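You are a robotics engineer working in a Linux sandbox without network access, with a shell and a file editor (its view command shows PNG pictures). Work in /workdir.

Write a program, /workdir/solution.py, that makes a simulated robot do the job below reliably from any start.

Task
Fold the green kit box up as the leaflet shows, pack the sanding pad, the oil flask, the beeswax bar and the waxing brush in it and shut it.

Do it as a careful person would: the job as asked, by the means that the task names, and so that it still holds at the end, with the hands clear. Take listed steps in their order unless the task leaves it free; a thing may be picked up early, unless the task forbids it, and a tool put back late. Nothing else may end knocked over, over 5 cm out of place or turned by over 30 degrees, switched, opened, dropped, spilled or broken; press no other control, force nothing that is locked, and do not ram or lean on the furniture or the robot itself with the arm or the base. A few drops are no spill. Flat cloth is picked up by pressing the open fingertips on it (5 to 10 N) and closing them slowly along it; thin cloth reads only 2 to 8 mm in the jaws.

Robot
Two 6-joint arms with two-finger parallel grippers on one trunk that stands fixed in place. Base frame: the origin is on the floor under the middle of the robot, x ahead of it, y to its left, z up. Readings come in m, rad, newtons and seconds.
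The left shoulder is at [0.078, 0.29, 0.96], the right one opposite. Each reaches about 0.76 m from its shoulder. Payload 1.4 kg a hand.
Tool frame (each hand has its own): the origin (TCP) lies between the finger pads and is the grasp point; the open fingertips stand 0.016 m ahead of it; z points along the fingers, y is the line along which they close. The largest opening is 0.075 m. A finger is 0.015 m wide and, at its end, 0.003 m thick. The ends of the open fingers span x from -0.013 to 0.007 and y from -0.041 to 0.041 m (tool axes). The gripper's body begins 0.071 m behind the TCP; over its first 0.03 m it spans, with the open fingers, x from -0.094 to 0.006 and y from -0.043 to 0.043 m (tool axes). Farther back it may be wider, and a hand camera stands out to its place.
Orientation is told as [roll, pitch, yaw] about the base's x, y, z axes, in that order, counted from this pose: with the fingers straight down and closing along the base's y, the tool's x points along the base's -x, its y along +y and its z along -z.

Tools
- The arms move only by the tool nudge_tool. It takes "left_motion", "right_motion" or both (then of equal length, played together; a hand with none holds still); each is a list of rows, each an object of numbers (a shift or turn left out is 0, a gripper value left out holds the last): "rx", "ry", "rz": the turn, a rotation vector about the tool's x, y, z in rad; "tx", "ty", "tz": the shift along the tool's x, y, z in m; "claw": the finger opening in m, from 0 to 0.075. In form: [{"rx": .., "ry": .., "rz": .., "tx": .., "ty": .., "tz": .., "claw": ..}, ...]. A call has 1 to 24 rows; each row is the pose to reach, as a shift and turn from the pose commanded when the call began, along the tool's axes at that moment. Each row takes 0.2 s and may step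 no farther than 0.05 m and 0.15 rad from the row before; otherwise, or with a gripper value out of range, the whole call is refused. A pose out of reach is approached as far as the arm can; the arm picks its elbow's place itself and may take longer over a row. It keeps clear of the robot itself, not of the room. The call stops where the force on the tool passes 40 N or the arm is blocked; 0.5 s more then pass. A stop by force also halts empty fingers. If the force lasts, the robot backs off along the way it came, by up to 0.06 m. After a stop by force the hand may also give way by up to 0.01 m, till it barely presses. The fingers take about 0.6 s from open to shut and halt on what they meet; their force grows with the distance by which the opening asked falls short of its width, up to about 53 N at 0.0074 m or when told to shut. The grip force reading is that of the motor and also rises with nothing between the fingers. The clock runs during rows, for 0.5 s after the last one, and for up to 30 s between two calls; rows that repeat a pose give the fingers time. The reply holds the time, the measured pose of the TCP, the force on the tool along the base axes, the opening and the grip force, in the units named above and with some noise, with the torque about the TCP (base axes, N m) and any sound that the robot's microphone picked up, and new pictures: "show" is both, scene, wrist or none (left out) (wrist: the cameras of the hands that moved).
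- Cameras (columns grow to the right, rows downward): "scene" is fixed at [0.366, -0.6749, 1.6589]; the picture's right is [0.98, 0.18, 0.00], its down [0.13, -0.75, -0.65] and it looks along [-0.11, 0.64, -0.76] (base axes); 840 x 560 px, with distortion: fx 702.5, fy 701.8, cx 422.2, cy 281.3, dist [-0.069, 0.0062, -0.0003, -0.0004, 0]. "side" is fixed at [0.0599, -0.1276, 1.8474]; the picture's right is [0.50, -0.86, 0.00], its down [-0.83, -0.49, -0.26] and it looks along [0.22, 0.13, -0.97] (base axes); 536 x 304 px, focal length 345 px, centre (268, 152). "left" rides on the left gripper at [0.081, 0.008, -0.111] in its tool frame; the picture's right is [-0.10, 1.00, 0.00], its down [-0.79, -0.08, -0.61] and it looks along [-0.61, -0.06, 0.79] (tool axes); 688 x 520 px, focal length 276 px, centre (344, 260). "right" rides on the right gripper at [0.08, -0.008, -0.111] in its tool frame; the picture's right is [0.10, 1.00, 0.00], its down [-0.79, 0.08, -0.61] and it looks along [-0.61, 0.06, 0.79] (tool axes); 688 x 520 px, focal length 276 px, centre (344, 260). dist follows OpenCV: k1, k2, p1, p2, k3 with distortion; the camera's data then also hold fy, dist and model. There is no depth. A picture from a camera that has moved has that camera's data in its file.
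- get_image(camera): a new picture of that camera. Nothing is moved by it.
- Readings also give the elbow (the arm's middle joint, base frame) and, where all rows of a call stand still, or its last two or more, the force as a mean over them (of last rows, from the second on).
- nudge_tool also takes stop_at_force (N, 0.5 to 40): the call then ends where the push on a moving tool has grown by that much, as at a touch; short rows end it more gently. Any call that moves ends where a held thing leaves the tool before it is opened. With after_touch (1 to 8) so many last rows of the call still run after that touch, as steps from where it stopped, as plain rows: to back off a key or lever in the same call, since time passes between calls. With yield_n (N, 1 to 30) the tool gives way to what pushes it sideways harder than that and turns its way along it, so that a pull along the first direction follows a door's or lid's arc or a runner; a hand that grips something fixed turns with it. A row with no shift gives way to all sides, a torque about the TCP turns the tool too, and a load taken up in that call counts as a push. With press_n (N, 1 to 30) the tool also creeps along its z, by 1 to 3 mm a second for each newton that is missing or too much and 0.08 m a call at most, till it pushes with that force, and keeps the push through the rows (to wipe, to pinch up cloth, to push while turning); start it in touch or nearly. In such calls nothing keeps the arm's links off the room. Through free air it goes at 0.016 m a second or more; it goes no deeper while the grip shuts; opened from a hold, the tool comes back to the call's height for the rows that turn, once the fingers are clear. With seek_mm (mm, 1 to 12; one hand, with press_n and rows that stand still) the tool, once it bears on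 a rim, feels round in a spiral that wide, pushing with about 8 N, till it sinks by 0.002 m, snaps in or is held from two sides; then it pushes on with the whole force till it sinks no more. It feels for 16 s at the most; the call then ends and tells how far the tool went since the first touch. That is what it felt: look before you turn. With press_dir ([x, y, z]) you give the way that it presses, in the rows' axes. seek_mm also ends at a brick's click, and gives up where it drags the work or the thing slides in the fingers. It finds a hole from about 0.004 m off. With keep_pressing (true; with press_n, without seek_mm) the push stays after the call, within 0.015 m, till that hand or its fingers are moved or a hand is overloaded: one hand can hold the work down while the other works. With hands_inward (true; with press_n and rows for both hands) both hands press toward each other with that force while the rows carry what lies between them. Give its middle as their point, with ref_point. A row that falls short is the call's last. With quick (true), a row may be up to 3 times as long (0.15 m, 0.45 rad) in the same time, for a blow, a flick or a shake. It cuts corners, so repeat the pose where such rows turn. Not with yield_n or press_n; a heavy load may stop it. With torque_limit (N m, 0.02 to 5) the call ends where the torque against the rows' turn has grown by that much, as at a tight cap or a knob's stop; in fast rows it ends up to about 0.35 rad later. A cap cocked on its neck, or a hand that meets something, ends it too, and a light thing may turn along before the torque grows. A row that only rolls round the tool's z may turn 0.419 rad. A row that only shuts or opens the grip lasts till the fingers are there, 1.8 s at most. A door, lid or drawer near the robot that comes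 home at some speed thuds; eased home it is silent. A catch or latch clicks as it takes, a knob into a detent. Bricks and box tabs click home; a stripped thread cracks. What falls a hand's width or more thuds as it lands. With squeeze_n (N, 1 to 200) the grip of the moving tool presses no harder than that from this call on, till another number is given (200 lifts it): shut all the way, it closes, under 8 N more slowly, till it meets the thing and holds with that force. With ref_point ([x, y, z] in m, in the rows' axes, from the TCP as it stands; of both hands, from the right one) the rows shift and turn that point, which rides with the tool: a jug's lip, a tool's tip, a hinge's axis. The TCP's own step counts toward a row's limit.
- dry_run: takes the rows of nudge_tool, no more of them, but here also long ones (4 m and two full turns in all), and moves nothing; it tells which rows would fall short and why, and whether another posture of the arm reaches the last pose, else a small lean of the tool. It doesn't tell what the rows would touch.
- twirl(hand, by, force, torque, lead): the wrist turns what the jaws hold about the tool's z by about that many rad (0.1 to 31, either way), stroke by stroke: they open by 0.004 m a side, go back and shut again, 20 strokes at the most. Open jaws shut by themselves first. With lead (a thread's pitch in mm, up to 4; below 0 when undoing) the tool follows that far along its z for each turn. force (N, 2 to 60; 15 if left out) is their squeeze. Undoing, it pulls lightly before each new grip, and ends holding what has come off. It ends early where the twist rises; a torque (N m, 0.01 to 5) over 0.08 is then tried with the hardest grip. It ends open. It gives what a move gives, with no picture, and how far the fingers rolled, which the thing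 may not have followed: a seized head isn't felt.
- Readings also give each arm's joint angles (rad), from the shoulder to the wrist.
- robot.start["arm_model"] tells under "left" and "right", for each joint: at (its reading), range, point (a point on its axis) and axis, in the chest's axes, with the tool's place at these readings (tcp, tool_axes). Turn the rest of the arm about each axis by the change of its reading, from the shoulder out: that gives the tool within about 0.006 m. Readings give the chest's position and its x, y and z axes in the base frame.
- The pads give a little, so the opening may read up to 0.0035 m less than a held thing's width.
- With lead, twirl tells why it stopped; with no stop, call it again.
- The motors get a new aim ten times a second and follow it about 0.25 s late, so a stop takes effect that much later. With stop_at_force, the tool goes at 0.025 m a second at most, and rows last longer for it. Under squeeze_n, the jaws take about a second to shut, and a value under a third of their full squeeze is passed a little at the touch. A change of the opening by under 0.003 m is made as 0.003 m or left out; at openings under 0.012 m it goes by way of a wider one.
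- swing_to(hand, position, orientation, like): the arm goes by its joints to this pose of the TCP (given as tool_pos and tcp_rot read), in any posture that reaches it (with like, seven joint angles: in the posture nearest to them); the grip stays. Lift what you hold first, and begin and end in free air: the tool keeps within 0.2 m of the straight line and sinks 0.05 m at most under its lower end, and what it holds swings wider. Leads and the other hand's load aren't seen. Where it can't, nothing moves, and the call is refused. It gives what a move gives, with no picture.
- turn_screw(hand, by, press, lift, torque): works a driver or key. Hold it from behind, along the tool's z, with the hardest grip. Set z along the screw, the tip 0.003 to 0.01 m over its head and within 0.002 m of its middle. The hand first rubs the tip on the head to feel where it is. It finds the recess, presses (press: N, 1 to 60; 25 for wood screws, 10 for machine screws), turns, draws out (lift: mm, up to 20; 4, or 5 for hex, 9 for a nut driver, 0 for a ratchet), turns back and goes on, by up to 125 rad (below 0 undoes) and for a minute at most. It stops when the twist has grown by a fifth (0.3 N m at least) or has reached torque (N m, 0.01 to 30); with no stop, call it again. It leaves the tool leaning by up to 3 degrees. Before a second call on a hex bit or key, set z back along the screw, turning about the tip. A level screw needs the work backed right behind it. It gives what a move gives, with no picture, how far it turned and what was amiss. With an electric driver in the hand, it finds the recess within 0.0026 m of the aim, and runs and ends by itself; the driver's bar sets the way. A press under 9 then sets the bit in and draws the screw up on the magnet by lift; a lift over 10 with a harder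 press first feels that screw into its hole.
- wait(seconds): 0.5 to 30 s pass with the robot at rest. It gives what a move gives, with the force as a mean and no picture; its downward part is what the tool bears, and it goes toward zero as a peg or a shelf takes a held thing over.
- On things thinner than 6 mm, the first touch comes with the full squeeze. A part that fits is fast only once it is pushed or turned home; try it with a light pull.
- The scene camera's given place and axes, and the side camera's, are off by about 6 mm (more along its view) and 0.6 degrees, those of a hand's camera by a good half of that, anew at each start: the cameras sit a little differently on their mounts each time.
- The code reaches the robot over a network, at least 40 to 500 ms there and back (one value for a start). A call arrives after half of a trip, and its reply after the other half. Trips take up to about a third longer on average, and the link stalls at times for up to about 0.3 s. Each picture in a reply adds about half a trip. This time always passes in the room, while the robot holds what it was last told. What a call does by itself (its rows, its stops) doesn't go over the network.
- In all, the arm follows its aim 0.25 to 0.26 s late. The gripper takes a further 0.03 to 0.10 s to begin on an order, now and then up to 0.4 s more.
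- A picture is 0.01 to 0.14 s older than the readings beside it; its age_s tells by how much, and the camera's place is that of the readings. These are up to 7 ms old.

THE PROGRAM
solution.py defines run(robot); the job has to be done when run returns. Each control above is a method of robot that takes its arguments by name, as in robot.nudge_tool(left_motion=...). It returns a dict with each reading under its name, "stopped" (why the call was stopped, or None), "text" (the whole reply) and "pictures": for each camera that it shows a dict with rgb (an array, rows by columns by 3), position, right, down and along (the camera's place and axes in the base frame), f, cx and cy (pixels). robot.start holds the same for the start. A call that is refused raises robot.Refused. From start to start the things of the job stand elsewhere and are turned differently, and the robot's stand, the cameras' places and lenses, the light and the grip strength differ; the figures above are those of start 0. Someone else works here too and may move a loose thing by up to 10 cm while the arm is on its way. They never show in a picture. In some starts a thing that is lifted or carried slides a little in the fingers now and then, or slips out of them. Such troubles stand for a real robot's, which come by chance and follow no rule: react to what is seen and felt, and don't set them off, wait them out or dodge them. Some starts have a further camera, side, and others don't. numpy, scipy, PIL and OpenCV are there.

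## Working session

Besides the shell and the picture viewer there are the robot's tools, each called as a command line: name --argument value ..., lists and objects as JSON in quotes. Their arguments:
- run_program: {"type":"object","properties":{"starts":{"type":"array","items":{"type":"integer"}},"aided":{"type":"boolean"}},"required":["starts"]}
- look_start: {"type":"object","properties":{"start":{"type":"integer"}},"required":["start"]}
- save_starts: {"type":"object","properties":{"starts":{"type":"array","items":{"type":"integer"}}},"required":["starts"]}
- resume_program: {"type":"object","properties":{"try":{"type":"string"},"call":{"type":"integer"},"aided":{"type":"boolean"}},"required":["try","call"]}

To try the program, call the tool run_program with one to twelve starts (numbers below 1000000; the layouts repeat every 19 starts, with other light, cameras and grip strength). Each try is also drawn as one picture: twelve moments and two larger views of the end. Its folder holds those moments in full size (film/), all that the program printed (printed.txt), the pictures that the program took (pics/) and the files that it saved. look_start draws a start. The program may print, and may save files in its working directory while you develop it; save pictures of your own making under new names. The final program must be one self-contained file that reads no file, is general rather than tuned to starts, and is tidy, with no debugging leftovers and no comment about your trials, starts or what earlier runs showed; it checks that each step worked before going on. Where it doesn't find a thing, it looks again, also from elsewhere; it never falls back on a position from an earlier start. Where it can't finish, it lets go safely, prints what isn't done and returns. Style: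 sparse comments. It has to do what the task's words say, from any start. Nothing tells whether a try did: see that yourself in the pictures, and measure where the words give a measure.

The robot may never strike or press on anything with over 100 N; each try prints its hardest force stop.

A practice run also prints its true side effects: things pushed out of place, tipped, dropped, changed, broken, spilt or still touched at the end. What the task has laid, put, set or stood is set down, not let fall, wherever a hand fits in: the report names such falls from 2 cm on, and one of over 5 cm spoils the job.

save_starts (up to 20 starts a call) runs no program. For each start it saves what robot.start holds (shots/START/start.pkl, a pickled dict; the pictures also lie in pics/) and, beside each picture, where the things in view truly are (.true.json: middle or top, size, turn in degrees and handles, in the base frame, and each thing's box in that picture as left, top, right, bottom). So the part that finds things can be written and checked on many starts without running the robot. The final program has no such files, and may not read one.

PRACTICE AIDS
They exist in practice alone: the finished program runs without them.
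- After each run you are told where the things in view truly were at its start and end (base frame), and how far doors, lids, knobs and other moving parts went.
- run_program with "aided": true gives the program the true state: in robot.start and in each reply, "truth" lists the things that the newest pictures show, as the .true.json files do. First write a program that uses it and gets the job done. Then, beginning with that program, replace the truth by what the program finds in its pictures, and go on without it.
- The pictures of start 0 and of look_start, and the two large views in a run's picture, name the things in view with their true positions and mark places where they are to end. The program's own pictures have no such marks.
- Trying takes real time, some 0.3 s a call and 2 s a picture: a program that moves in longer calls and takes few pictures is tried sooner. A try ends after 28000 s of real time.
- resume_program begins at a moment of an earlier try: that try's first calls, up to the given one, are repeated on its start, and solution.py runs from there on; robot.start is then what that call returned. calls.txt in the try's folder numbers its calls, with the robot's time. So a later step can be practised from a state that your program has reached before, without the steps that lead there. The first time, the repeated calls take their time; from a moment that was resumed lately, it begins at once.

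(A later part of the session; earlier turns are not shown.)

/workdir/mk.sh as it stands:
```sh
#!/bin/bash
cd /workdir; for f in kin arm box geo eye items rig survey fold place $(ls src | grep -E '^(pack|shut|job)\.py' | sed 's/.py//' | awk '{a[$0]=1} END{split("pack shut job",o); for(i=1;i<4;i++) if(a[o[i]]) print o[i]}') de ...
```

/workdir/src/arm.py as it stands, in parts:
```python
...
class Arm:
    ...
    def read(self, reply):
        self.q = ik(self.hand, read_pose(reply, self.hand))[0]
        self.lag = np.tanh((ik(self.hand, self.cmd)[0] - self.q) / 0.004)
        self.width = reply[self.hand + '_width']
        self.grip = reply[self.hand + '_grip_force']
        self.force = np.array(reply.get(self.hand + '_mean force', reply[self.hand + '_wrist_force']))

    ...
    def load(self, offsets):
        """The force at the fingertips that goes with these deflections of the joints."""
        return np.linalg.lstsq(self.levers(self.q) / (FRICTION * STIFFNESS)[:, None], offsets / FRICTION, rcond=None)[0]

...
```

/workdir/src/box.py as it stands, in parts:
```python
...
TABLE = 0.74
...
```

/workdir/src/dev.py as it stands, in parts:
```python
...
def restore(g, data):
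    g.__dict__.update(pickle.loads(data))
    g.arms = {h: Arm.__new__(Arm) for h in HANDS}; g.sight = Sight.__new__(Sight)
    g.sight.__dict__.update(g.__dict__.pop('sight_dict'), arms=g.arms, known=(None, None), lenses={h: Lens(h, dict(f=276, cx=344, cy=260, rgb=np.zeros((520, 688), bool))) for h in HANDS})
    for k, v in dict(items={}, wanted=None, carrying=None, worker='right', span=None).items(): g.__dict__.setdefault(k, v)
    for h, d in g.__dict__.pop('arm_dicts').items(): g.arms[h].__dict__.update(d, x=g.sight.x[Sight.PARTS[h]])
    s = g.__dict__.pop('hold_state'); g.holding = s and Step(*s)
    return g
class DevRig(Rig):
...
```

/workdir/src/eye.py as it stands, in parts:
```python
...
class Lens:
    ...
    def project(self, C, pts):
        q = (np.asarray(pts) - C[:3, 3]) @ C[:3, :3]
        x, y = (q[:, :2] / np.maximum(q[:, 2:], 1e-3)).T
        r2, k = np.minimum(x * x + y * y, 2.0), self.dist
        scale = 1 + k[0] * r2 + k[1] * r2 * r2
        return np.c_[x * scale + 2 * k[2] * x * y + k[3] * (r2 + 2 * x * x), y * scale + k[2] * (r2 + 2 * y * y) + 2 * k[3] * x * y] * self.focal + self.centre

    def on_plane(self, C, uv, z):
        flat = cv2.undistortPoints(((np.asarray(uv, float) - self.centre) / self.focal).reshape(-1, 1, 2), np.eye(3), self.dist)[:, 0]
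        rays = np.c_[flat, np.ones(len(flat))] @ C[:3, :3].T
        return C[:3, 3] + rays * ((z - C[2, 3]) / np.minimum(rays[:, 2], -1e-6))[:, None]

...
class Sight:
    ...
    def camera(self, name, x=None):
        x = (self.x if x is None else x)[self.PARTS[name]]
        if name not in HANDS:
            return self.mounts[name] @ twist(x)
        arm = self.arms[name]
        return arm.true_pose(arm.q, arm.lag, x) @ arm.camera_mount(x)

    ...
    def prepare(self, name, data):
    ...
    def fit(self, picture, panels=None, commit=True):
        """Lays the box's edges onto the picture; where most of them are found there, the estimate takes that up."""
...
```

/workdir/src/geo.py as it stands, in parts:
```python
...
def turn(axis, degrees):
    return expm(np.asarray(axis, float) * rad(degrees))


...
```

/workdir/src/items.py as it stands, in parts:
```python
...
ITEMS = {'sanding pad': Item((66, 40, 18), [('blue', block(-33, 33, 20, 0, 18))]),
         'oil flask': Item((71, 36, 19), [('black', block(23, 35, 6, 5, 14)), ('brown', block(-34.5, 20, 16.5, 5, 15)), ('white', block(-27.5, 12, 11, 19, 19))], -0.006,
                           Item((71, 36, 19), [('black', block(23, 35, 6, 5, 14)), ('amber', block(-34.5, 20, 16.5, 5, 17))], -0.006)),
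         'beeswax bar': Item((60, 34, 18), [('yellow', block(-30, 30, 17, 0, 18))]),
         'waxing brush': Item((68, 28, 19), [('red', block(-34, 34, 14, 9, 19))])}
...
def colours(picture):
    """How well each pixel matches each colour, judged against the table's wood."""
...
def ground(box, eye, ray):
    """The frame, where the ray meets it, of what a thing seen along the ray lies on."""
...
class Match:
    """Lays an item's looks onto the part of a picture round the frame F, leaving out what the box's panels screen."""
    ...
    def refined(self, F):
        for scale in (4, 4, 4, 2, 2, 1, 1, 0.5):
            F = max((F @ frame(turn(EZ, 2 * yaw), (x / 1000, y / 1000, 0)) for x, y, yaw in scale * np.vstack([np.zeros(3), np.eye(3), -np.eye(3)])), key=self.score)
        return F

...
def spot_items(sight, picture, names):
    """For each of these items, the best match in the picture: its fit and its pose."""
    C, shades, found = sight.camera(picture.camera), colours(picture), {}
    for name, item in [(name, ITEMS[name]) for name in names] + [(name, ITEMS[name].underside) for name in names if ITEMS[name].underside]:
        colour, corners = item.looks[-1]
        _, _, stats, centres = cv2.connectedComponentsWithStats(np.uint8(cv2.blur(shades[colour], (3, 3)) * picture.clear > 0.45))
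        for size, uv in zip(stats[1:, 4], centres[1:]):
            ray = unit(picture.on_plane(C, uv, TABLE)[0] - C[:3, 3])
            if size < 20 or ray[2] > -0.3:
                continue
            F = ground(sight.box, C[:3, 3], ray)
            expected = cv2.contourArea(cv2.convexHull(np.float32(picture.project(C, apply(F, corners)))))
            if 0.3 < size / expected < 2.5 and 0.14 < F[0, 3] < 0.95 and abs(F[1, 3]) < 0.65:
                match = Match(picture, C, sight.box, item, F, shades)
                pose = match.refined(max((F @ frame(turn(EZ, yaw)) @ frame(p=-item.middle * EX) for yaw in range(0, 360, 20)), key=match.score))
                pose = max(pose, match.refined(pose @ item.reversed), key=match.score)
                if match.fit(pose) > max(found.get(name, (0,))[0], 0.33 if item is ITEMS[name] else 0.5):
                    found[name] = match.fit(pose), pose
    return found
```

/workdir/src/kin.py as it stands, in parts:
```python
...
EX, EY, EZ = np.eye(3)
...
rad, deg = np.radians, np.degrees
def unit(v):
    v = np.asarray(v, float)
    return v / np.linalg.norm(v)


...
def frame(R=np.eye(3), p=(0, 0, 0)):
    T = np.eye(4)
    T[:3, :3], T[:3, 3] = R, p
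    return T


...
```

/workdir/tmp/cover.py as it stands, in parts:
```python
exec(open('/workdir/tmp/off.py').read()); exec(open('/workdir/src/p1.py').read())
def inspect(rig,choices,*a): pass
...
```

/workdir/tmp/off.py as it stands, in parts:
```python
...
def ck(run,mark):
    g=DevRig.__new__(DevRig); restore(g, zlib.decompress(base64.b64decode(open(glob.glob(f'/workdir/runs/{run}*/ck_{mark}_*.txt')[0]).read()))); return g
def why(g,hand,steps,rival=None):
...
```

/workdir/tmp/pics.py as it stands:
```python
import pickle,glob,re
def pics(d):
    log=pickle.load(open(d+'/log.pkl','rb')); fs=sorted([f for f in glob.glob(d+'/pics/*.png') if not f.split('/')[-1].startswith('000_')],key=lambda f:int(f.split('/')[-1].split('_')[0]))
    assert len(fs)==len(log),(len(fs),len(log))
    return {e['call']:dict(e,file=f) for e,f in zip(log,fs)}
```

View /workdir/tmp/a.png

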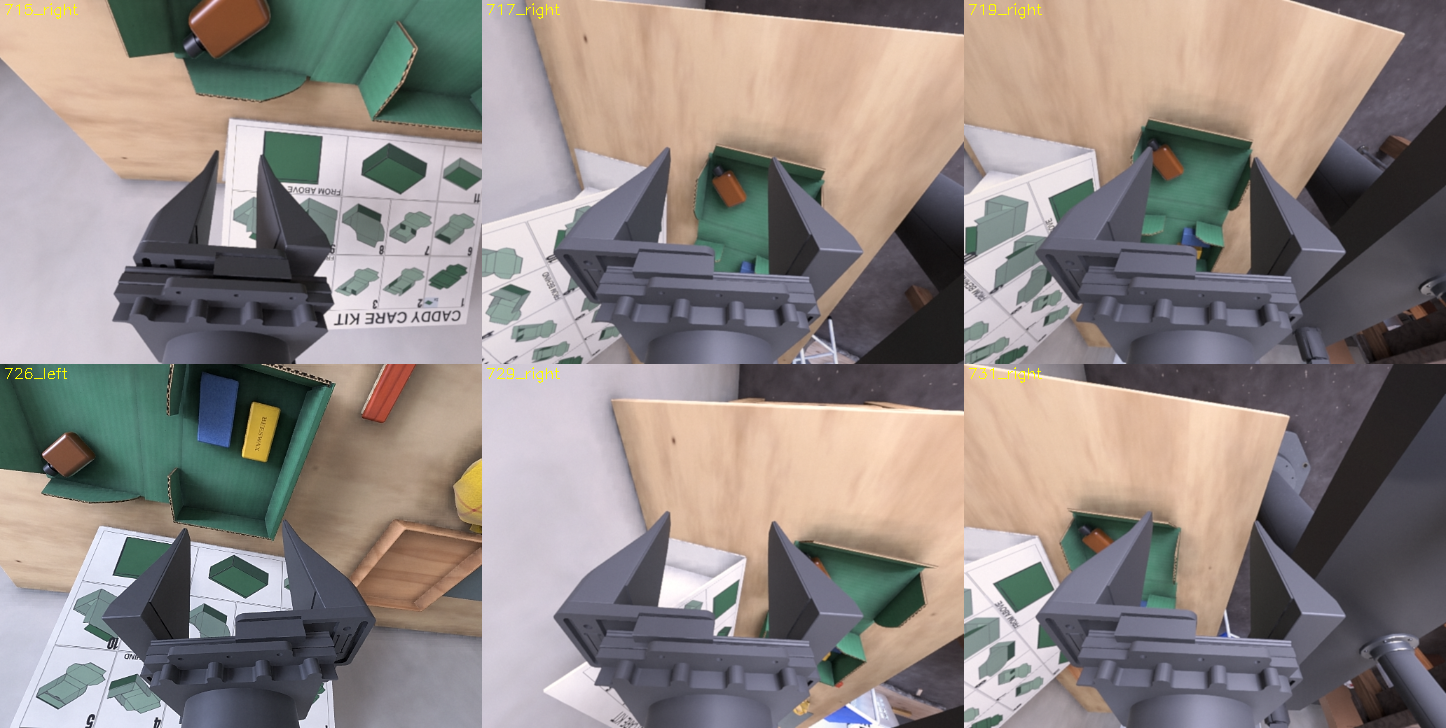

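```bash
cd /workdir && cat > tmp/us.py <<'E'
exec(open('/workdir/tmp/off.py').read())
from pics import pics
import json,time
def data_of(e):
    d=json.load(open(e['file'].replace('.png','.json'))); return d
for run in sys.argv[1:]:
    P=pics('/workdir/runs/'+run); keys=sorted(P)
    sel=keys[-22:] if run.endswith('43') else keys[10:14]+keys[-45:-15:2]
    for c in sel:
        e=P[c]; g=restore(DevRig.__new__(DevRig),zlib.decompress(e['state']))
        d=json.load(open(e['file'].replace('.png','.json')))
        d=dict(d,rgb=cv2.imread(e['file'])[...,::-1])
        try: pic=g.sight.prepare(e['cam'],d)
        except Exception as x: print(x,d.keys()); break
        a=spot_items(g.sight,pic,['oil flask'])
        und=ITEMS['oil flask'].underside; ITEMS['oil flask'].underside=None
        b=spot_items(g.sight,pic,['oil flask']); ITEMS['oil flask'].underside=und
        f=lambda m: '-' if not m else f"{m['oil flask'][0]:.2f} {(m['oil flask'][1][:3,3]*1000).round()} {deg(np.arctan2(m['oil flask'][1][1,0],m['oil flask'][1][0,0])):.0f}"
        if f(a)!=f(b): print(run,e['file'].split('/')[-1],f(a),'| without',f(b))
E
export OMP_NUM_THREADS=1 OPENBLAS_NUM_THREADS=1; python3 tmp/us.py 046_start43 046_start41 046_start42 046_start46 046_start50 046_start51 046_start56 2>&1 | tail -40; grep -i -A12 "truly\|at its end" runs/046_start43/log.txt | grep -i flask | head
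```

```text
046_start43 717_right.png 0.55 [457. -99. 771.] -57 | without -
```

```bash
cd /workdir && cat > tmp/us2.py <<'E'
exec(open('/workdir/tmp/off.py').read())
from pics import pics
import json,time
run='046_start43'
P=pics('/workdir/runs/'+run); out=[]
for c,e in P.items():
    nm=e['file'].split('/')[-1][:-4]
    if nm not in ('715_right','717_right','719_right','726_left','731_right','723_scene'): continue
    g=restore(DevRig.__new__(DevRig),zlib.decompress(e['state']))
    d=dict(json.load(open(e['file'].replace('.png','.json'))),rgb=cv2.imread(e['file'])[...,::-1])
    pic=g.sight.prepare(e['cam'],d); C=g.sight.camera(e['cam']); sh=colours(pic)
    uv=pic.project(C,np.array([[.457,-.099,.78]]))[0].astype(int)
    red, green, blue = np.log(pic.rgb + 8).transpose(2, 0, 1)
    u, v, light = red - green - 0.14, blue - green + 0.12, green - 5.07
    wood = (np.hypot(u, v) < 0.12) & (light > -0.5)
    u, v, light = (x - np.median(x[wood]) for x in (u, v, light))
    y0,x0=max(0,uv[1]-70),max(0,uv[0]-70); s=np.s_[y0:y0+140,x0:x0+140]
    m=(u[s]>0.12)
    print(nm,wood.sum(),m.sum(),'u',np.percentile(u[s][m],[10,50,90]).round(2),'v',np.percentile(v[s][m],[10,50,90]).round(2),'l',np.percentile(light[s][m],[10,50,90]).round(2))
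    out.append(np.vstack([pic.rgb[s][...,::-1],*[np.dstack([255*sh[k][s]]*3) for k in ('amber','black','red')]]))
    item=ITEMS['oil flask'].underside
    ray=unit(pic.on_plane(C,uv,TABLE)[0]-C[:3,3]); F=ground(g.sight.box,C[:3,3],ray); match=Match(pic,C,g.sight.box,item,F,sh)
    pose = match.refined(max((F @ frame(turn(EZ, yaw)) @ frame(p=-item.middle * EX) for yaw in range(0, 360, 20)), key=match.score))
    print('   fit',round(match.fit(pose),2),(pose[:3,3]*1000).round())
cv2.imwrite('/workdir/tmp/a.png',np.hstack(out).astype('u1'))
E
python3 tmp/us2.py
```

```text
715_right 64724 4824 u [0.2 0.3 0.4] v [-0.3 -0.3 -0.2] l [-0.9 -0.8 -0.8]
   fit 0.23 [453. -92. 770.]
717_right 146507 1412 u [0.2 0.3 0.3] v [-0.3 -0.3 -0.2] l [-1.  -0.8 -0.7]
   fit 0.54 [ 455. -100.  771.]
719_right 126663 1351 u [0.2 0.3 0.3] v [-0.3 -0.3 -0.1] l [-1.  -0.8 -0.7]
   fit 0.43 [ 463. -105.  772.]
723_scene 67212 1542 u [0.1 0.1 0.2] v [-0.2 -0.2 -0.1] l [-1.2 -0.9 -0.6]
   fit -0.15 [ 456. -105.  772.]
726_left 89065 2352 u [0.2 0.3 0.3] v [-0.2 -0.1 -0.1] l [-1.1 -0.6 -0.5]
   fit -0.23 [456. -87. 769.]
731_right 102743 848 u [0.2 0.3 0.3] v [-0.3 -0.3 -0.1] l [-1.2 -0.8 -0.7]
   fit 0.24 [447. -95. 770.]
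```

View /workdir/tmp/a.png

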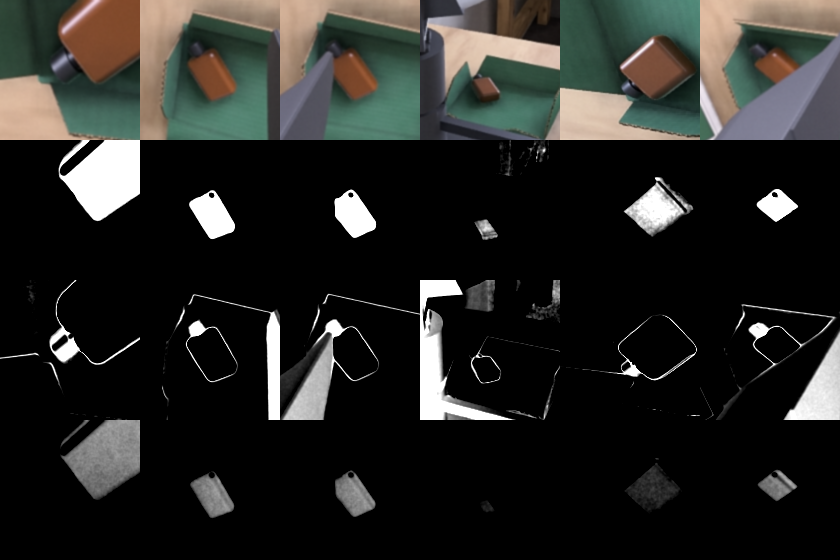

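```bash
cd /workdir && sed -i 's/0.33 if item is ITEMS\[name\] else 0.5)/0.33 if item is ITEMS[name] else 0.42)/' src/items.py && export OMP_NUM_THREADS=1 OPENBLAS_NUM_THREADS=1; python3 tmp/us.py 046_start43 046_start41 046_start42 046_start46 046_start50 046_start51 046_start56 046_start44 046_start47 2>&1 | tail; cat src/p1.py; cat src/dev.py | sed -n 1,132p | grep -n "def \|help" | head -40; cat src/shut.py
```

```text
046_start43 717_right.png 0.55 [457. -99. 771.] -57 | without -
046_start43 719_right.png 0.43 [ 463. -104.  772.] -47 | without -
046_start43 733_right.png 0.48 [ 460. -110.  773.] -67 | without -
046_start43 735_right.png 0.45 [462. -82. 768.] -52 | without -
046_start43 739_right.png 0.43 [458. -87. 769.] -54 | without -


STAGES=list(zip('cal peeled sides frontears tray square2 backears back folded packed shut'.split(),[lambda g: g.blind or get_ready(g)]+[f for _,f in JOB[1:]]))
def stages(g,first,last):
    names=[n for n,_ in STAGES]
    for n,f in STAGES[names.index(first):names.index(last)+1]:
        attempt(g,f); g.mark(n)
def play(g): stages(g,'cal','shut')
5:def say(*a): print(*a, file=LOG, flush=True) if LOG else print(*a)
6:def short(n): return ''.join(w[0] for w in n.split()) if ' ' in n else n[:2]
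9:    def __init__(self, robot, g): self.robot, self.g, self.start, self.Refused = robot, g, robot.start, robot.Refused; self.cmd = {h: g.arms[h].cmd for h in HANDS}
10:    def get_image(self, **k): r = self.robot.get_image(**k); self.g.seen(r); return r
11:    def wait(self, **k): r = self.robot.wait(**k); self.g.seen(r); return r
12:    def swing_to(self, **k):
15:    def nudge_tool(self, **k):
25:def dump(g):
30:def restore(g, data):
39:    parts = 1; verbose = True; blind = False; help = False; tries = 0; dice = np.random.default_rng(0)
40:    def __init__(self, robot, state=None):
46:    def mark(self, name):
50:    def seen(self, r):
61:    def true_pose(self):
64:    def peek(self):
67:    def status(self):
71:    def belief(self):
74:    def trace(self, h, s):
79:    def held_state(self):
82:    def planned(self, hand, what, option, cost, steps_of):
88:    def pictures(self, *cams):
92:    def look(self, *cams):
97:    def errors(self):
101:    def checked(self, choices, margin, views):
105:        if bad and self.help: self.sight.expect({n: self.true[n] for n in bad}, 3)
106:    def spotted(self, found, hand):
114:    def true_slip(self, name, F):
117:    def travel(self, h, T, claw=None):
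120:    def snap(self, *cams): self.pictures(*cams)
121:def run(robot):


# ---------------------------------------------------------------- shutting
SHUT = {'back wall': 88, 'lid': 94, 'flap': 86}
TUCKED = 109  # the flap's angle at which it clears the front wall
LID_SHAPES = ([{'back wall': wall, 'lid': lid, 'flap': 55} for wall, lid in product(range(13, 88, 10), range(0, 70, 10))]
              + [{**SHUT, 'lid': lid, 'flap': 55 if lid < 70 else 90} for lid in (54, 60, 66, 72, 78, 83, 88)] + [SHUT])


def shut_lid(rig, span=0.07, ajar=148):
    """One hand pushes the lid over while the other holds the tray. Then that one tucks the flap in, and the lid is pressed home.

    The first hand's second finger stands behind the back wall, or the tuck would push the box away.
    """
    wall, lid, kept = (rig.box.angles[name] for name in ('back wall', 'lid', 'flap'))
    # A lid that is bent already is not pushed till the back wall stands, or its wings would sweep the ears along.
    rest, bent = wall + lid, lid > 22 and 36 < wall < 80
    start, way = max(138, 90 + lid) if bent else rest, rig.box.pose[:3, 1]

    def state(box, total, flap=kept):
        upright = min(88, wall + (total - rest) * (1 if bent else np.interp(lid, (0, 40), (0.88, 0.6))))
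        return box.folded({'back wall': upright, 'lid': total - upright, 'flap': flap})

    def push(option, box, total, back=0.0, more=0.0, tucking=None, stance=None):
        along, tilt, lean, roll, least = option
        now = state(box, total)
        H, angle, normal = now.crease('lid'), now.angles['lid'], now.frames['lid'][:3, 2]
        slant = np.clip(193 - total, least, np.interp(total, (60, 110), (tilt, 45)))
        abreast = (span * np.sin(rad(now.angles['back wall'] + slant)) - 0.003) / np.sin(rad(max(30, angle)))
        reach = np.interp(total, (45, 95, 135, 148), (0.118, 0.055, 0.055, min(abreast, span - 0.004)))
        reach, slant, claw = stance or (reach, slant, np.interp(total, (60, 100), (0, span)))
        R = hand_axes(now.crease('back wall'), -slant, lean, roll)
        side = np.sign(-R[:, 1] @ now.crease('back wall')[:3, 0])
        T, (out, _) = against(now, 'lid', R, along, PANELS['lid'].length - reach, side, back, flank=total < 65)
        moment = resistance('lid', angle, lid) - (tucking.push @ np.cross(tip_of(tucking.T) - H[:3, 3], H[:3, 1]) if tucking else 0)
        raising = resistance('back wall', now.angles['back wall'], wall) / (out + PANELS['back wall'].length * np.cos(rad(angle)))
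        load = max(0.0, moment / max(out, 0.05), raising * (total < 135)) * (back <= 0)
        forward = max(0.0, -(tucking.push + load * normal) @ way) if tucking else 0.0
        point = (0.002, side * claw / 2 * (1 - 2 * forward / (load + forward + 1e-9)), TIP_Z)
        return Step(T @ frame(p=(0, -side * claw / 2, 0)), claw, more * normal + forward * way, point, now, normal, load)

    def prop(option, angle, back=0.0):
        along, _, lean, roll, _ = option
        now = rig.box.folded({'back wall': angle})
        R = hand_axes(now.crease('back wall'), -np.interp(angle, (60, 90), (25, 35)), lean, roll)
        T, _ = against(now, 'back wall', R, along, 0.016, back=back)
        return Step(T, 0.0, box=now, normal=now.frames['back wall'][:3, 2], load=(back <= 0) * resistance('back wall', angle + 1, wall) / 0.045)

    def tuck(option, total, flap, back=0.0):
        along, tilt, lean, roll = option
        now = state(rig.box, total, flap)
        T, _ = against(now, 'flap', hand_axes(now.crease('front wall'), -tilt, lean, roll), along, 0.014, back=back, flank=False)
        return Step(T, 0.0, now.frames['flap'][:3, 2] * resistance('flap', flap, kept) / 0.03, box=now)

    def squeeze(stages):
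        tucks = [tuck(poke, total, flap) for total, flap in stages]
        rig.arms[hand].bias = free
        rig.follow(hand, [push(option, held, total + ajar - seen, tucking=step) for (total, _), step in zip(stages, tucks)], limit=9, along=tucks)
        return tucks[-1]

    def look():
        rig.sight.loosen(0.006)
        rig.look('scene', helper)

    def steps_of(option):
        first = [prop(option, wall, 0.012), prop(option, 90)] if bent else [push(option, rig.box, rest, 0.012)]
        return first + [push(option, rig.box, total, more=8 * (total > 180)) for total in (45, 65, 90, 120, 150, 170, 182) if total > start]

    options = [((along / 0.03) ** 2 + ((tilt - (50 if rest > 9 else 62)) / 15) ** 2 + (lean / 25) ** 2 + (least - 23) / 8, (along, tilt, lean, roll, least))
               for along, tilt, lean, roll, least in product((0, 0.025, -0.025), (50, 40, 62), (0, 15, -15, 30, -30), (0, 180), (23, 31))]
    hand, option = assign(rig, 'shut the lid', options, steps_of)
    helper, ajar = other(hand), max(ajar, start + 2)
    options = [((along / 0.025) ** 2 + ((tilt - 40) / 15) ** 2 + (lean / 30) ** 2 + (roll % 90 != 0) * 0.3 + rig.tries * rig.dice.random(), (along, tilt, lean, roll))
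               for along, tilt, lean, roll in product((0, 0.02, -0.02), (45, 35, 25, 15), (0, 15, -15, 30, -30, 42, -42), range(0, 360, 45))]
    poke, cost = rig.choose(helper, options, lambda o: [tuck(o, ajar, kept, 0.012), tuck(o, 165, TUCKED)], rig.swept(hand, steps_of(option)[-3:-1]), 400)
    if poke is None:
        raise Setback('no way to tuck the flap in')
    say(f'{helper[0]} tuck', poke, f'cost {cost:.1f}')

    if rest < 140:
        hold_rim(rig, helper, [steps_of(option)[0]] + [push(option, rig.box, total) for total in (min(start, 130), 143)])
    approach(rig, hand, lambda: steps_of(option)[0].T, steps_of(option)[0].claw)
    if bent:
        rig.follow(hand, [prop(option, angle) for angle in np.linspace(wall, 98, 7)], limit=6)
        rig.ease(hand, [Step(shifted(prop(option, 94).T, z * EZ)) for z in (0.005, 0.012, 0.02, 0.028, 0.028)])
        stances = [(reach, 26, 0.0) for reach in (0.02, 0.03, 0.04, 0.05)] + [(0.055, 26, claw) for claw in np.linspace(0, span, 6)] + [(0.055, 35, span)]
        rig.send({hand: [push(option, rig.box, start, more=2, stance=stance) for stance in stances]})
    free = rig.arms[hand].bias
    rig.follow(hand, [push(option, rig.box, total) for total in np.r_[np.linspace(start, ajar, int((ajar - start) / 9) + 2)[1:], ajar]], limit=7)
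    rig.sight.expect({name: state(rig.box, ajar).angles[name] for name in BACK}, 4)
    let_go(rig, 0)
    rig.travel(helper, shifted(tuck(poke, ajar, kept, 0.012).T, 0.02 * way), 0.0)
    look()
    held, seen = rig.box, np.clip(total_of(rig, BACK), ajar - 8, ajar + 8)
    rig.follow(helper, [tuck(poke, seen, kept, back) for back in (0.012, 0.004)], limit=2)
    squeeze([(seen, flap) for flap in np.linspace(kept, TUCKED, 6)[1:]])
    rig.sight.expect({'flap': TUCKED}, 6)
    look()
    tucking = squeeze([(total, TUCKED) for total in np.linspace(seen, 170, 8)])
    rig.ease(helper, [Step(shifted(tucking.T, d * (way + EZ)), None, part * tucking.push) for d, part in ((0, 0.5), (0.002, 0), (0.012, 0), (0.025, 0), (0.04, 0))],
             along={hand: [push(option, held, 171 + ajar - seen)]})
    rig.ease(hand, [push(option, held, total, more=more) for total, more in ((174, 3), (177, 5), (180, 7), (182, 8), (182, 9), (182, 9))])
    last = push(option, held, 182)
    rig.trace(hand, last)
    rig.send({hand: [push(option, held, 182, more=more) for more in (6, 3, 0)] + [Step(shifted(last.T, d * (EZ - 0.5 * way))) for d in (0.008, 0.02, 0.04, 0.06)]})
    rig.sight.expect(SHUT, 4)


def hold_rim(rig, hand, steps):
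    """Holds the tray down, clear of the other hand's steps. The fingers' sloping backs lie across the front wall, so that they can't slip off."""
    ahead, (real, told) = deg(np.arctan2(*rig.box.pose[1::-1, 1])), rig.swept(other(hand), steps)
    options = [((along / 0.04) ** 2 + (swing / 25) ** 2 + ((lean - 40) / 8) ** 2 + rig.tries * rig.dice.random(), ('wall top', (0.018, along), ahead + swing, lean, 0))
               for along, swing, lean in product((0, 0.03, -0.03), (0, 15, -15, 30, -30, 42, -42), (40, 33, 46))]
    hold, cost = rig.choose(hand, options, lambda o: hold_steps(rig.box, o), (np.vstack([real, swept_card([step.box for step in steps])]), told), 400)
    if hold is None:
        raise Setback('no way to hold the tray')
    say(f'{hand[0]} hold', hold, f'cost {cost:.1f}')
    take_hold(rig, hand, hold)


def press_lid(rig):
    """Presses a lid home that stands ajar with its flap inside."""
    rest = rig.box.angles['lid']

    def pressing(option, angle, down=0.0, lift=0.0):
        now = rig.box.folded({'lid': angle})
        step = hold_steps(now, option, down)[0]
        return Step(shifted(step.T, lift * EZ), 0.0, step.push, step.point, now)

    options = [pair for hand in HANDS for pair in hold_options(hand, rig.box, [('lid', (out, along)) for out in (0.11, 0.085) for along in (0, 0.03, -0.03)])]
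    hand, option = assign(rig, 'press the lid', options, lambda o: [pressing(o, rest, 0, 0.015), pressing(o, 94, 12)])
    rig.travel(hand, pressing(option, rest, 0, 0.025).T, 0.0)
    rig.send({hand: [pressing(option, angle, 4) for angle in np.linspace(rest, 94, 5)] + [pressing(option, 94, down) for down in (8, 12 + 2 * rig.tries)]}, rest=1)
    rig.trace(hand, pressing(option, 94))
    rig.ease(hand, [pressing(option, 94, down) for down in (8, 4)] + [pressing(option, 94, 0, lift) for lift in (0, 0.02, 0.05)])


def see_lid(rig):
    """With the hands away, measures how the lid stands by the box's outline: from the fixed cameras, then also from near by."""
    rig.clear()
    pictures = rig.pictures(*ALL_CAMERAS)
    rig.sight.match_outline(pictures, LID_SHAPES)
    target, hand = apply(rig.box.pose, (0, 0, 0.05)), HANDS[int(rig.box.pose[1, 3] < 0)]

    def poorness(C):
        way = unit(target - C[:3, 3]) @ rig.box.pose[:3, :3]
        return 15 * abs(way[2] + 0.6) + 6 * abs(way[1])
    with suppress(Setback):
        look_at(rig, hand, target, poorness, (0.12, 0.17))
        rig.sight.match_outline(pictures + rig.pictures(hand, 'scene'), LID_SHAPES)
    rig.worker = hand
    rig.checked([LID_SHAPES], 0, 0)
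```

```bash
cd /workdir && ./mk.sh p1 && mkdir -p old/ctx17 && cp src/*.py old/ctx17/
```

```text
(no output)
```

run_program --starts '[57,58,59,62,63,64,66,67,71,73,74,75]' --aided true

```text
start 57: the program ran to its end; ended at 2043 s after 1446 calls; force stops 0; side effects: none; picture: runs/051_start57/film.png
truly, at the start (base frame, m): green kit box middle [0.372, 0.185, 0.741], turned 178.0 degrees; sanding pad middle [0.345, -0.188, 0.749], turned 46.0 degrees; green kit box inside top [0.372, 0.183, 0.743], turned 178.0 degrees; oil flask middle [0.447, -0.19, 0.749], turned -93.0 degrees; beeswax bar middle [0.565, -0.154, 0.749], turned -83.0 degrees; waxing brush middle [0.233, -0.119, 0.749], turned 127.0 degrees; green kit box lid flap middle [0.362, -0.102, 0.741], turned to 0.0 degrees (shut 90.0, open 0.0); green kit box right back ear middle [0.251, 0.089, 0.741], turned to 0.0 degrees (shut 90.0, open 0.0); green kit box right lid wing middle [0.258, -0.011, 0.741], turned to 0.0 degrees (shut 90.0, open 0.0); green kit box back wall middle [0.369, 0.084, 0.741], turned to -0.0 degrees (shut 90.0, open 0.0); green kit box right side middle [0.254, 0.189, 0.741], turned to -0.0 degrees (shut 90.0, open 0.0); green kit box lid middle [0.366, -0.011, 0.741], turned to 0.0 degrees (shut 90.0, open 0.0); green kit box left lid wing middle [0.472, -0.018, 0.741], turned to 0.0 degrees (shut 90.0, open 0.0); green kit box right front ear middle [0.258, 0.289, 0.741], turned to -0.0 degrees (shut 90.0, open 0.0); green kit box left back ear middle [0.487, 0.081, 0.741], turned to 0.0 degrees (shut 90.0, open 0.0); green kit box front wall middle [0.376, 0.286, 0.741], turned to -0.0 degrees (shut 90.0, open 0.0)
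truly, at the end (base frame, m): green kit box middle [0.383, 0.304, 0.741], turned 174.0 degrees; sanding pad middle [0.43, 0.324, 0.752], turned -8.0 degrees; green kit box inside top [0.383, 0.302, 0.743], turned 174.0 degrees; oil flask middle [0.343, 0.317, 0.752], turned -5.0 degrees; beeswax bar middle [0.413, 0.258, 0.752], turned 173.0 degrees; waxing brush middle [0.339, 0.263, 0.752], turned 175.0 degrees; green kit box right lid wing middle [0.284, 0.194, 0.855], turned to 87.1 degrees (shut 90.0, open 0.0); green kit box wall top middle [0.39, 0.375, 0.795], turned to 75.0 degrees (shut 90.0, open 0.0); green kit box right side middle [0.291, 0.313, 0.768], turned to 88.5 degrees (shut 90.0, open 0.0); green kit box right front ear middle [0.327, 0.381, 0.769], turned to 89.6 degrees (shut 90.0, open 0.0); green kit box right back ear middle [0.313, 0.238, 0.769], turned to 85.6 degrees (shut 90.0, open 0.0); green kit box inner wall middle [0.39, 0.371, 0.77], turned to 104.0 degrees (shut 90.0, open 0.0); green kit box front wall middle [0.39, 0.378, 0.768], turned to 89.7 degrees (shut 90.0, open 0.0); green kit box lid middle [0.369, 0.168, 0.844], turned to 20.6 degrees (shut 90.0, open 0.0); green kit box lid flap middle [0.368, 0.158, 0.922], turned to 71.7 degrees (shut 90.0, open 0.0); green kit box back wall middle [0.374, 0.212, 0.761], turned to 46.8 degrees (shut 90.0, open 0.0)
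truly, parts that move: green kit box lid flap turns from 90 (shut) to 0 (open) degrees: 0 at the start, -1.7 to 128.3 on the way, 71.7 at the end; green kit box right back ear turns from 90 (shut) to 0 (open) degrees: 0 at the start, -28.1 to 162.3 on the way, 85.6 at the end; green kit box right lid wing turns from 90 (shut) to 0 (open) degrees: 0 at the start, 0 to 163.6 on the way, 87.1 at the end; green kit box back wall turns from 90 (shut) to 0 (open) degrees: -0 at the start, -3.2 to 90.7 on the way, 46.8 at the end; green kit box right side turns from 90 (shut) to 0 (open) degrees: -0 at the start, -0 to 147.4 on the way, 88.5 at the end; green kit box lid turns from 90 (shut) to 0 (open) degrees: 0 at the start, -0.5 to 40.5 on the way, 20.6 at the end; green kit box left lid wing turns from 90 (shut) to 0 (open) degrees: 0 at the start, -0.1 to 160.7 on the way, 72.2 at the end; green kit box right front ear turns from 90 (shut) to 0 (open) degrees: -0 at the start, -28.2 to 161.6 on the way, 89.6 at the end
TROUBLE could not shut the lid

start 58: the program ran to its end; ended at 1241 s after 818 calls; force stops 0; side effects: none; picture: runs/051_start58/film.png
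truly, at the start (base frame, m): green kit box middle [0.389, 0.067, 0.741], turned -161.0 degrees; sanding pad middle [0.278, -0.318, 0.749], turned -23.0 degrees; green kit box inside top [0.389, 0.065, 0.743], turned -161.0 degrees; oil flask middle [0.539, -0.292, 0.749], turned -16.0 degrees; beeswax bar middle [0.702, -0.311, 0.749], turned 175.0 degrees; waxing brush middle [0.277, -0.243, 0.749], turned -13.0 degrees; green kit box right side middle [0.277, 0.029, 0.741], turned to -0.0 degrees (shut 90.0, open 0.0); green kit box right front ear middle [0.245, 0.124, 0.741], turned to -0.0 degrees (shut 90.0, open 0.0); green kit box right back ear middle [0.309, -0.066, 0.741], turned to 0.0 degrees (shut 90.0, open 0.0); green kit box front wall middle [0.356, 0.162, 0.741], turned to -0.0 degrees (shut 90.0, open 0.0); green kit box back wall middle [0.421, -0.029, 0.741], turned to -0.0 degrees (shut 90.0, open 0.0); green kit box wall top middle [0.347, 0.191, 0.741], turned to -0.0 degrees (shut 90.0, open 0.0); green kit box inner wall middle [0.337, 0.219, 0.741], turned to -0.0 degrees (shut 90.0, open 0.0); green kit box right lid wing middle [0.351, -0.156, 0.741], turned to 0.0 degrees (shut 90.0, open 0.0); green kit box lid middle [0.451, -0.119, 0.741], turned to 0.0 degrees (shut 90.0, open 0.0); green kit box left side middle [0.501, 0.105, 0.741], turned to -0.0 degrees (shut 90.0, open 0.0)
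truly, at the end (base frame, m): green kit box inside top [0.398, 0.145, 0.743], turned -178.0 degrees; green kit box right lid wing middle [0.312, 0.138, 0.771], turned to 90.3 degrees (shut 90.0, open 0.0); green kit box right side middle [0.307, 0.143, 0.768], turned to 89.7 degrees (shut 90.0, open 0.0); green kit box lid middle [0.399, 0.139, 0.791], turned to 94.8 degrees (shut 90.0, open 0.0); green kit box back wall middle [0.401, 0.071, 0.768], turned to 87.8 degrees (shut 90.0, open 0.0); green kit box wall top middle [0.395, 0.217, 0.795], turned to 85.2 degrees (shut 90.0, open 0.0); green kit box lid flap middle [0.396, 0.209, 0.766], turned to 85.0 degrees (shut 90.0, open 0.0); green kit box inner wall middle [0.396, 0.214, 0.769], turned to 94.0 degrees (shut 90.0, open 0.0); green kit box front wall middle [0.395, 0.221, 0.768], turned to 89.5 degrees (shut 90.0, open 0.0); green kit box left lid wing middle [0.486, 0.145, 0.771], turned to 89.5 degrees (shut 90.0, open 0.0); green kit box left side middle [0.49, 0.15, 0.768], turned to 89.7 degrees (shut 90.0, open 0.0); duster middle [0.377, 0.471, 0.759], its own corners [[0.352, 0.508, 0.741], [0.337, 0.419, 0.741], [0.408, 0.457, 0.741], [0.473, 0.507, 0.748]], 21% lying open; leaflet middle [0.692, 0.02, 0.873], turned -90.0 degrees
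truly, parts that move: green kit box right side turns from 90 (shut) to 0 (open) degrees: -0 at the start, -0 to 145.4 on the way, 89.7 at the end; green kit box right front ear turns from 90 (shut) to 0 (open) degrees: -0 at the start, -23.9 to 158.8 on the way, 89.6 at the end; green kit box right back ear turns from 90 (shut) to 0 (open) degrees: 0 at the start, -23.9 to 160.7 on the way, 89.5 at the end; green kit box front wall turns from 90 (shut) to 0 (open) degrees: -0 at the start, -0.2 to 90.6 on the way, 89.5 at the end; green kit box back wall turns from 90 (shut) to 0 (open) degrees: -0 at the start, -0.7 to 90.5 on the way, 87.8 at the end; green kit box wall top turns from 90 (shut) to 0 (open) degrees: -0 at the start, -0.5 to 88.9 on the way, 85.2 at the end; green kit box inner wall turns from 90 (shut) to 0 (open) degrees: -0 at the start, -0 to 125.2 on the way, 94 at the end; green kit box right lid wing turns from 90 (shut) to 0 (open) degrees: 0 at the start, 0 to 168.2 on the way, 90.3 at the end

start 59: the program ran to its end; ended at 1408 s after 915 calls; force stops 0; side effects: none; picture: runs/051_start59/film.png
truly, at the start (base frame, m): green kit box middle [0.373, 0.142, 0.741], turned 163.0 degrees; sanding pad middle [0.223, -0.193, 0.749], turned -21.0 degrees; green kit box inside top [0.372, 0.141, 0.743], turned 163.0 degrees; oil flask middle [0.319, -0.263, 0.749], turned -15.0 degrees; beeswax bar middle [0.652, -0.262, 0.749], turned -147.0 degrees; waxing brush middle [0.446, -0.191, 0.749], turned -17.0 degrees; green kit box right back ear middle [0.231, 0.081, 0.741], turned to 0.0 degrees (shut 90.0, open 0.0); green kit box back wall middle [0.343, 0.046, 0.741], turned to -0.0 degrees (shut 90.0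, open 0.0); green kit box right lid wing middle [0.212, -0.017, 0.741], turned to 0.0 degrees (shut 90.0, open 0.0); green kit box lid middle [0.315, -0.045, 0.741], turned to 0.0 degrees (shut 90.0, open 0.0); green kit box lid flap middle [0.288, -0.132, 0.741], turned to 0.0 degrees (shut 90.0, open 0.0); green kit box right side middle [0.26, 0.177, 0.741], turned to -0.0 degrees (shut 90.0, open 0.0); green kit box left lid wing middle [0.417, -0.08, 0.741], turned to 0.0 degrees (shut 90.0, open 0.0); green kit box left back ear middle [0.456, 0.012, 0.741], turned to 0.0 degrees (shut 90.0, open 0.0); green kit box left side middle [0.486, 0.108, 0.741], turned to -0.0 degrees (shut 90.0, open 0.0); green kit box right front ear middle [0.289, 0.272, 0.741], turned to -0.0 degrees (shut 90.0, open 0.0)
truly, at the end (base frame, m): green kit box middle [0.378, 0.149, 0.741], turned -179.0 degrees; green kit box inside top [0.378, 0.147, 0.743], turned -179.0 degrees; green kit box wall top middle [0.376, 0.22, 0.795], turned to 78.4 degrees (shut 90.0, open 0.0); green kit box right side middle [0.287, 0.147, 0.768], turned to 89.7 degrees (shut 90.0, open 0.0); green kit box right lid wing middle [0.292, 0.142, 0.771], turned to 92.6 degrees (shut 90.0, open 0.0); green kit box inner wall middle [0.377, 0.216, 0.77], turned to 100.7 degrees (shut 90.0, open 0.0); green kit box front wall middle [0.376, 0.223, 0.768], turned to 89.6 degrees (shut 90.0, open 0.0); green kit box lid middle [0.378, 0.142, 0.791], turned to 94.9 degrees (shut 90.0, open 0.0); green kit box lid flap middle [0.377, 0.212, 0.766], turned to 84.8 degrees (shut 90.0, open 0.0); green kit box back wall middle [0.38, 0.074, 0.768], turned to 87.8 degrees (shut 90.0, open 0.0); green kit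 box left side middle [0.47, 0.151, 0.768], turned to 89.7 degrees (shut 90.0, open 0.0); duster middle [0.327, 0.471, 0.759], its own corners [[0.302, 0.508, 0.741], [0.287, 0.419, 0.741], [0.358, 0.457, 0.741], [0.423, 0.507, 0.748]], 21% lying open; tray middle [0.53, 0.47, 0.754], turned -90.0 degrees; leaflet middle [0.65, 0.021, 0.873], turned -90.0 degrees
truly, parts that move: green kit box right back ear turns from 90 (shut) to 0 (open) degrees: 0 at the start, -21.3 to 162.5 on the way, 89.8 at the end; green kit box back wall turns from 90 (shut) to 0 (open) degrees: -0 at the start, -2.1 to 90.5 on the way, 87.8 at the end; green kit box right lid wing turns from 90 (shut) to 0 (open) degrees: 0 at the start, 0 to 167.7 on the way, 92.6 at the end; green kit box lid turns from 90 (shut) to 0 (open) degrees: 0 at the start, -2.1 to 94.9 on the way, 94.9 at the end; green kit box lid flap turns from 90 (shut) to 0 (open) degrees: 0 at the start, 0 to 122.2 on the way, 84.8 at the end; green kit box right side turns from 90 (shut) to 0 (open) degrees: -0 at the start, -0 to 144.5 on the way, 89.7 at the end; green kit box left lid wing turns from 90 (shut) to 0 (open) degrees: 0 at the start, 0 to 161.5 on the way, 88.1 at the end; green kit box left back ear turns from 90 (shut) to 0 (open) degrees: 0 at the start, -17.6 to 157 on the way, 90 at the end

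start 62: the program ran to its end; ended at 1749 s after 1018 calls; force stops 1, the hardest at 40 N; side effects: none; picture: runs/051_start62/film.png
truly, at the start (base frame, m): green kit box middle [0.353, 0.142, 0.741], turned -154.0 degrees; sanding pad middle [0.322, -0.219, 0.749], turned -75.0 degrees; green kit box inside top [0.353, 0.14, 0.743], turned -154.0 degrees; oil flask middle [0.504, -0.224, 0.749], turned 3.0 degrees; beeswax bar middle [0.629, -0.2, 0.749], turned 66.0 degrees; waxing brush middle [0.276, -0.141, 0.749], turned -10.0 degrees; green kit box right side middle [0.247, 0.09, 0.741], turned to -0.0 degrees (shut 90.0, open 0.0); green kit box right back ear middle [0.291, 0.0, 0.741], turned to 0.0 degrees (shut 90.0, open 0.0); green kit box right front ear middle [0.203, 0.18, 0.741], turned to -0.0 degrees (shut 90.0, open 0.0); green kit box back wall middle [0.397, 0.052, 0.741], turned to -0.0 degrees (shut 90.0, open 0.0); green kit box front wall middle [0.308, 0.232, 0.741], turned to -0.0 degrees (shut 90.0, open 0.0); green kit box right lid wing middle [0.345, -0.084, 0.741], turned to 0.0 degrees (shut 90.0, open 0.0); green kit box wall top middle [0.295, 0.259, 0.741], turned to -0.0 degrees (shut 90.0, open 0.0); green kit box inner wall middle [0.282, 0.286, 0.741], turned to -0.0 degrees (shut 90.0, open 0.0); green kit box lid middle [0.439, -0.034, 0.741], turned to -0.0 degrees (shut 90.0, open 0.0); green kit box left side middle [0.459, 0.194, 0.741], turned to 0.0 degrees (shut 90.0, open 0.0)
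truly, at the end (base frame, m): green kit box middle [0.358, 0.217, 0.741], turned -176.0 degrees; sanding pad middle [0.314, 0.223, 0.752], turned -177.0 degrees; green kit box inside top [0.358, 0.216, 0.743], turned -176.0 degrees; oil flask middle [0.403, 0.267, 0.752], turned 3.0 degrees; beeswax bar middle [0.312, 0.26, 0.752], turned 4.0 degrees; waxing brush middle [0.34, 0.166, 0.752], turned -177.0 degrees; green kit box left side middle [0.45, 0.224, 0.768], turned to 88.8 degrees (shut 90.0, open 0.0); green kit box wall top middle [0.353, 0.288, 0.795], turned to 77.4 degrees (shut 90.0, open 0.0); green kit box front wall middle [0.353, 0.291, 0.768], turned to 89.6 degrees (shut 90.0, open 0.0); green kit box inner wall middle [0.354, 0.284, 0.77], turned to 101.7 degrees (shut 90.0, open 0.0); green kit box left back ear middle [0.427, 0.148, 0.769], turned to 82.8 degrees (shut 90.0, open 0.0); tray middle [0.58, 0.52, 0.754], turned -90.0 degrees; duster middle [0.377, 0.521, 0.759], its own corners [[0.352, 0.558, 0.741], [0.337, 0.469, 0.741], [0.408, 0.507, 0.741], [0.473, 0.557, 0.748]], 21% lying open; green kit box right side middle [0.267, 0.211, 0.768], turned to 88.8 degrees (shut 90.0, open 0.0); green kit box back wall middle [0.366, 0.117, 0.747], turned to 10.9 degrees (shut 90.0, open 0.0); leaflet middle [0.688, 0.134, 0.873], turned -92.0 degrees
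truly, parts that move: green kit box right side turns from 90 (shut) to 0 (open) degrees: -0 at the start, -0 to 142.8 on the way, 88.8 at the end; green kit box right back ear turns from 90 (shut) to 0 (open) degrees: 0 at the start, -17.4 to 162.4 on the way, 83.6 at the end; green kit box right front ear turns from 90 (shut) to 0 (open) degrees: -0 at the start, -17.5 to 160.6 on the way, 89.6 at the end; green kit box back wall turns from 90 (shut) to 0 (open) degrees: -0 at the start, -2 to 81.9 on the way, 10.9 at the end; green kit box front wall turns from 90 (shut) to 0 (open) degrees: -0 at the start, -0.1 to 90.6 on the way, 89.6 at the end; green kit box right lid wing turns from 90 (shut) to 0 (open) degrees: 0 at the start, 0 to 163.9 on the way, 88.3 at the end; green kit box wall top turns from 90 (shut) to 0 (open) degrees: -0 at the start, -0.5 to 84.9 on the way, 77.4 at the end; green kit box inner wall turns from 90 (shut) to 0 (open) degrees: -0 at the start, -0 to 125.9 on the way, 101.7 at the end
TROUBLE could not find the beeswax bar

start 63: the program ran to its end; ended at 1272 s after 838 calls; force stops 0; side effects: none; picture: runs/051_start63/film.png
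truly, at the start (base frame, m): green kit box middle [0.44, 0.203, 0.741], turned 144.0 degrees; sanding pad middle [0.43, -0.247, 0.749], turned 2.0 degrees; green kit box inside top [0.439, 0.201, 0.743], turned 144.0 degrees; oil flask middle [0.571, -0.108, 0.749], turned -18.0 degrees; beeswax bar middle [0.403, -0.154, 0.749], turned -118.0 degrees; waxing brush middle [0.322, -0.165, 0.749], turned -4.0 degrees; green kit box back wall middle [0.382, 0.121, 0.741], turned to -0.0 degrees (shut 90.0, open 0.0); green kit box right back ear middle [0.286, 0.19, 0.741], turned to 0.0 degrees (shut 90.0, open 0.0); green kit box right lid wing middle [0.237, 0.103, 0.741], turned to 0.0 degrees (shut 90.0, open 0.0); green kit box lid middle [0.326, 0.043, 0.741], turned to -0.0 degrees (shut 90.0, open 0.0); green kit box right side middle [0.344, 0.272, 0.741], turned to 0.0 degrees (shut 90.0, open 0.0); green kit box lid flap middle [0.273, -0.031, 0.741], turned to 0.0 degrees (shut 90.0, open 0.0); green kit box left lid wing middle [0.411, -0.022, 0.741], turned to 0.0 degrees (shut 90.0, open 0.0); green kit box left back ear middle [0.478, 0.053, 0.741], turned to 0.0 degrees (shut 90.0, open 0.0); green kit box left side middle [0.536, 0.134, 0.741], turned to -0.0 degrees (shut 90.0, open 0.0); green kit box right front ear middle [0.403, 0.353, 0.741], turned to -0.0 degrees (shut 90.0, open 0.0)
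truly, at the end (base frame, m): green kit box right lid wing middle [0.333, 0.15, 0.771], turned to 88.1 degrees (shut 90.0, open 0.0); green kit box right side middle [0.329, 0.154, 0.768], turned to 89.7 degrees (shut 90.0, open 0.0); green kit box lid middle [0.42, 0.147, 0.791], turned to 94.7 degrees (shut 90.0, open 0.0); green kit box back wall middle [0.42, 0.079, 0.768], turned to 87.8 degrees (shut 90.0, open 0.0); green kit box wall top middle [0.42, 0.225, 0.795], turned to 84.9 degrees (shut 90.0, open 0.0); green kit box lid flap middle [0.42, 0.217, 0.766], turned to 85.0 degrees (shut 90.0, open 0.0); green kit box inner wall middle [0.42, 0.221, 0.769], turned to 94.3 degrees (shut 90.0, open 0.0); green kit box front wall middle [0.42, 0.229, 0.768], turned to 89.5 degrees (shut 90.0, open 0.0); green kit box left lid wing middle [0.506, 0.15, 0.771], turned to 93.8 degrees (shut 90.0, open 0.0); green kit box left side middle [0.512, 0.154, 0.768], turned to 89.7 degrees (shut 90.0, open 0.0); leaflet middle [0.745, 0.062, 0.873], turned -90.0 degrees
truly, parts that move: green kit box back wall turns from 90 (shut) to 0 (open) degrees: -0 at the start, -1.4 to 90.5 on the way, 87.8 at the end; green kit box right back ear turns from 90 (shut) to 0 (open) degrees: 0 at the start, -27.9 to 162.4 on the way, 89.5 at the end; green kit box right lid wing turns from 90 (shut) to 0 (open) degrees: 0 at the start, 0 to 164.4 on the way, 88.1 at the end; green kit box lid turns from 90 (shut) to 0 (open) degrees: -0 at the start, -1 to 94.9 on the way, 94.7 at the end; green kit box right side turns from 90 (shut) to 0 (open) degrees: 0 at the start, 0 to 147.2 on the way, 89.7 at the end; green kit box lid flap turns from 90 (shut) to 0 (open) degrees: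 0 at the start, -9.5 to 132.8 on the way, 85 at the end; green kit box left lid wing turns from 90 (shut) to 0 (open) degrees: 0 at the start, 0 to 172 on the way, 93.8 at the end; green kit box left back ear turns from 90 (shut) to 0 (open) degrees: 0 at the start, -24.9 to 157.6 on the way, 89.5 at the end

start 64: the program ran to its end; ended at 1482 s after 856 calls; force stops 1, the hardest at 40 N; side effects: none; picture: runs/051_start64/film.png
truly, at the start (base frame, m): green kit box middle [0.386, 0.179, 0.741], turned 151.0 degrees; sanding pad middle [0.377, -0.147, 0.749], turned 83.0 degrees; green kit box inside top [0.385, 0.178, 0.743], turned 151.0 degrees; oil flask middle [0.529, -0.164, 0.749], turned -71.0 degrees; beeswax bar middle [0.598, -0.224, 0.749], turned 81.0 degrees; waxing brush middle [0.298, -0.181, 0.749], turned 121.0 degrees; green kit box back wall middle [0.338, 0.091, 0.741], turned to -0.0 degrees (shut 90.0, open 0.0); green kit box right back ear middle [0.235, 0.149, 0.741], turned to 0.0 degrees (shut 90.0, open 0.0); green kit box right side middle [0.283, 0.236, 0.741], turned to 0.0 degrees (shut 90.0, open 0.0); green kit box lid middle [0.291, 0.007, 0.741], turned to -0.0 degrees (shut 90.0, open 0.0); green kit box left lid wing middle [0.384, -0.047, 0.741], turned to 0.0 degrees (shut 90.0, open 0.0); green kit box right lid wing middle [0.196, 0.056, 0.741], turned to 0.0 degrees (shut 90.0, open 0.0); green kit box lid flap middle [0.247, -0.072, 0.741], turned to 0.0 degrees (shut 90.0, open 0.0); green kit box left back ear middle [0.441, 0.035, 0.741], turned to 0.0 degrees (shut 90.0, open 0.0); green kit box left side middle [0.49, 0.122, 0.741], turned to -0.0 degrees (shut 90.0, open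 0.0); green kit box front wall middle [0.435, 0.267, 0.741], turned to -0.0 degrees (shut 90.0, open 0.0)
truly, at the end (base frame, m): green kit box middle [0.405, 0.157, 0.741], turned -178.0 degrees; green kit box inside top [0.406, 0.156, 0.743], turned -178.0 degrees; green kit box right lid wing middle [0.319, 0.15, 0.771], turned to 91.4 degrees (shut 90.0, open 0.0); green kit box right side middle [0.314, 0.155, 0.768], turned to 89.7 degrees (shut 90.0, open 0.0); green kit box lid middle [0.406, 0.15, 0.791], turned to 94.8 degrees (shut 90.0, open 0.0); green kit box back wall middle [0.408, 0.082, 0.768], turned to 87.8 degrees (shut 90.0, open 0.0); green kit box wall top middle [0.403, 0.228, 0.795], turned to 83.0 degrees (shut 90.0, open 0.0); green kit box lid flap middle [0.404, 0.22, 0.766], turned to 84.9 degrees (shut 90.0, open 0.0); green kit box inner wall middle [0.403, 0.224, 0.769], turned to 96.1 degrees (shut 90.0, open 0.0); green kit box front wall middle [0.403, 0.232, 0.768], turned to 89.5 degrees (shut 90.0, open 0.0); green kit box left side middle [0.497, 0.16, 0.768], turned to 89.7 degrees (shut 90.0, open 0.0); leaflet middle [0.691, 0.068, 0.873], turned -90.0 degrees; duster middle [0.377, 0.521, 0.759], its own corners [[0.352, 0.558, 0.741], [0.337, 0.469, 0.741], [0.408, 0.507, 0.741], [0.473, 0.557, 0.748]], 21% lying open
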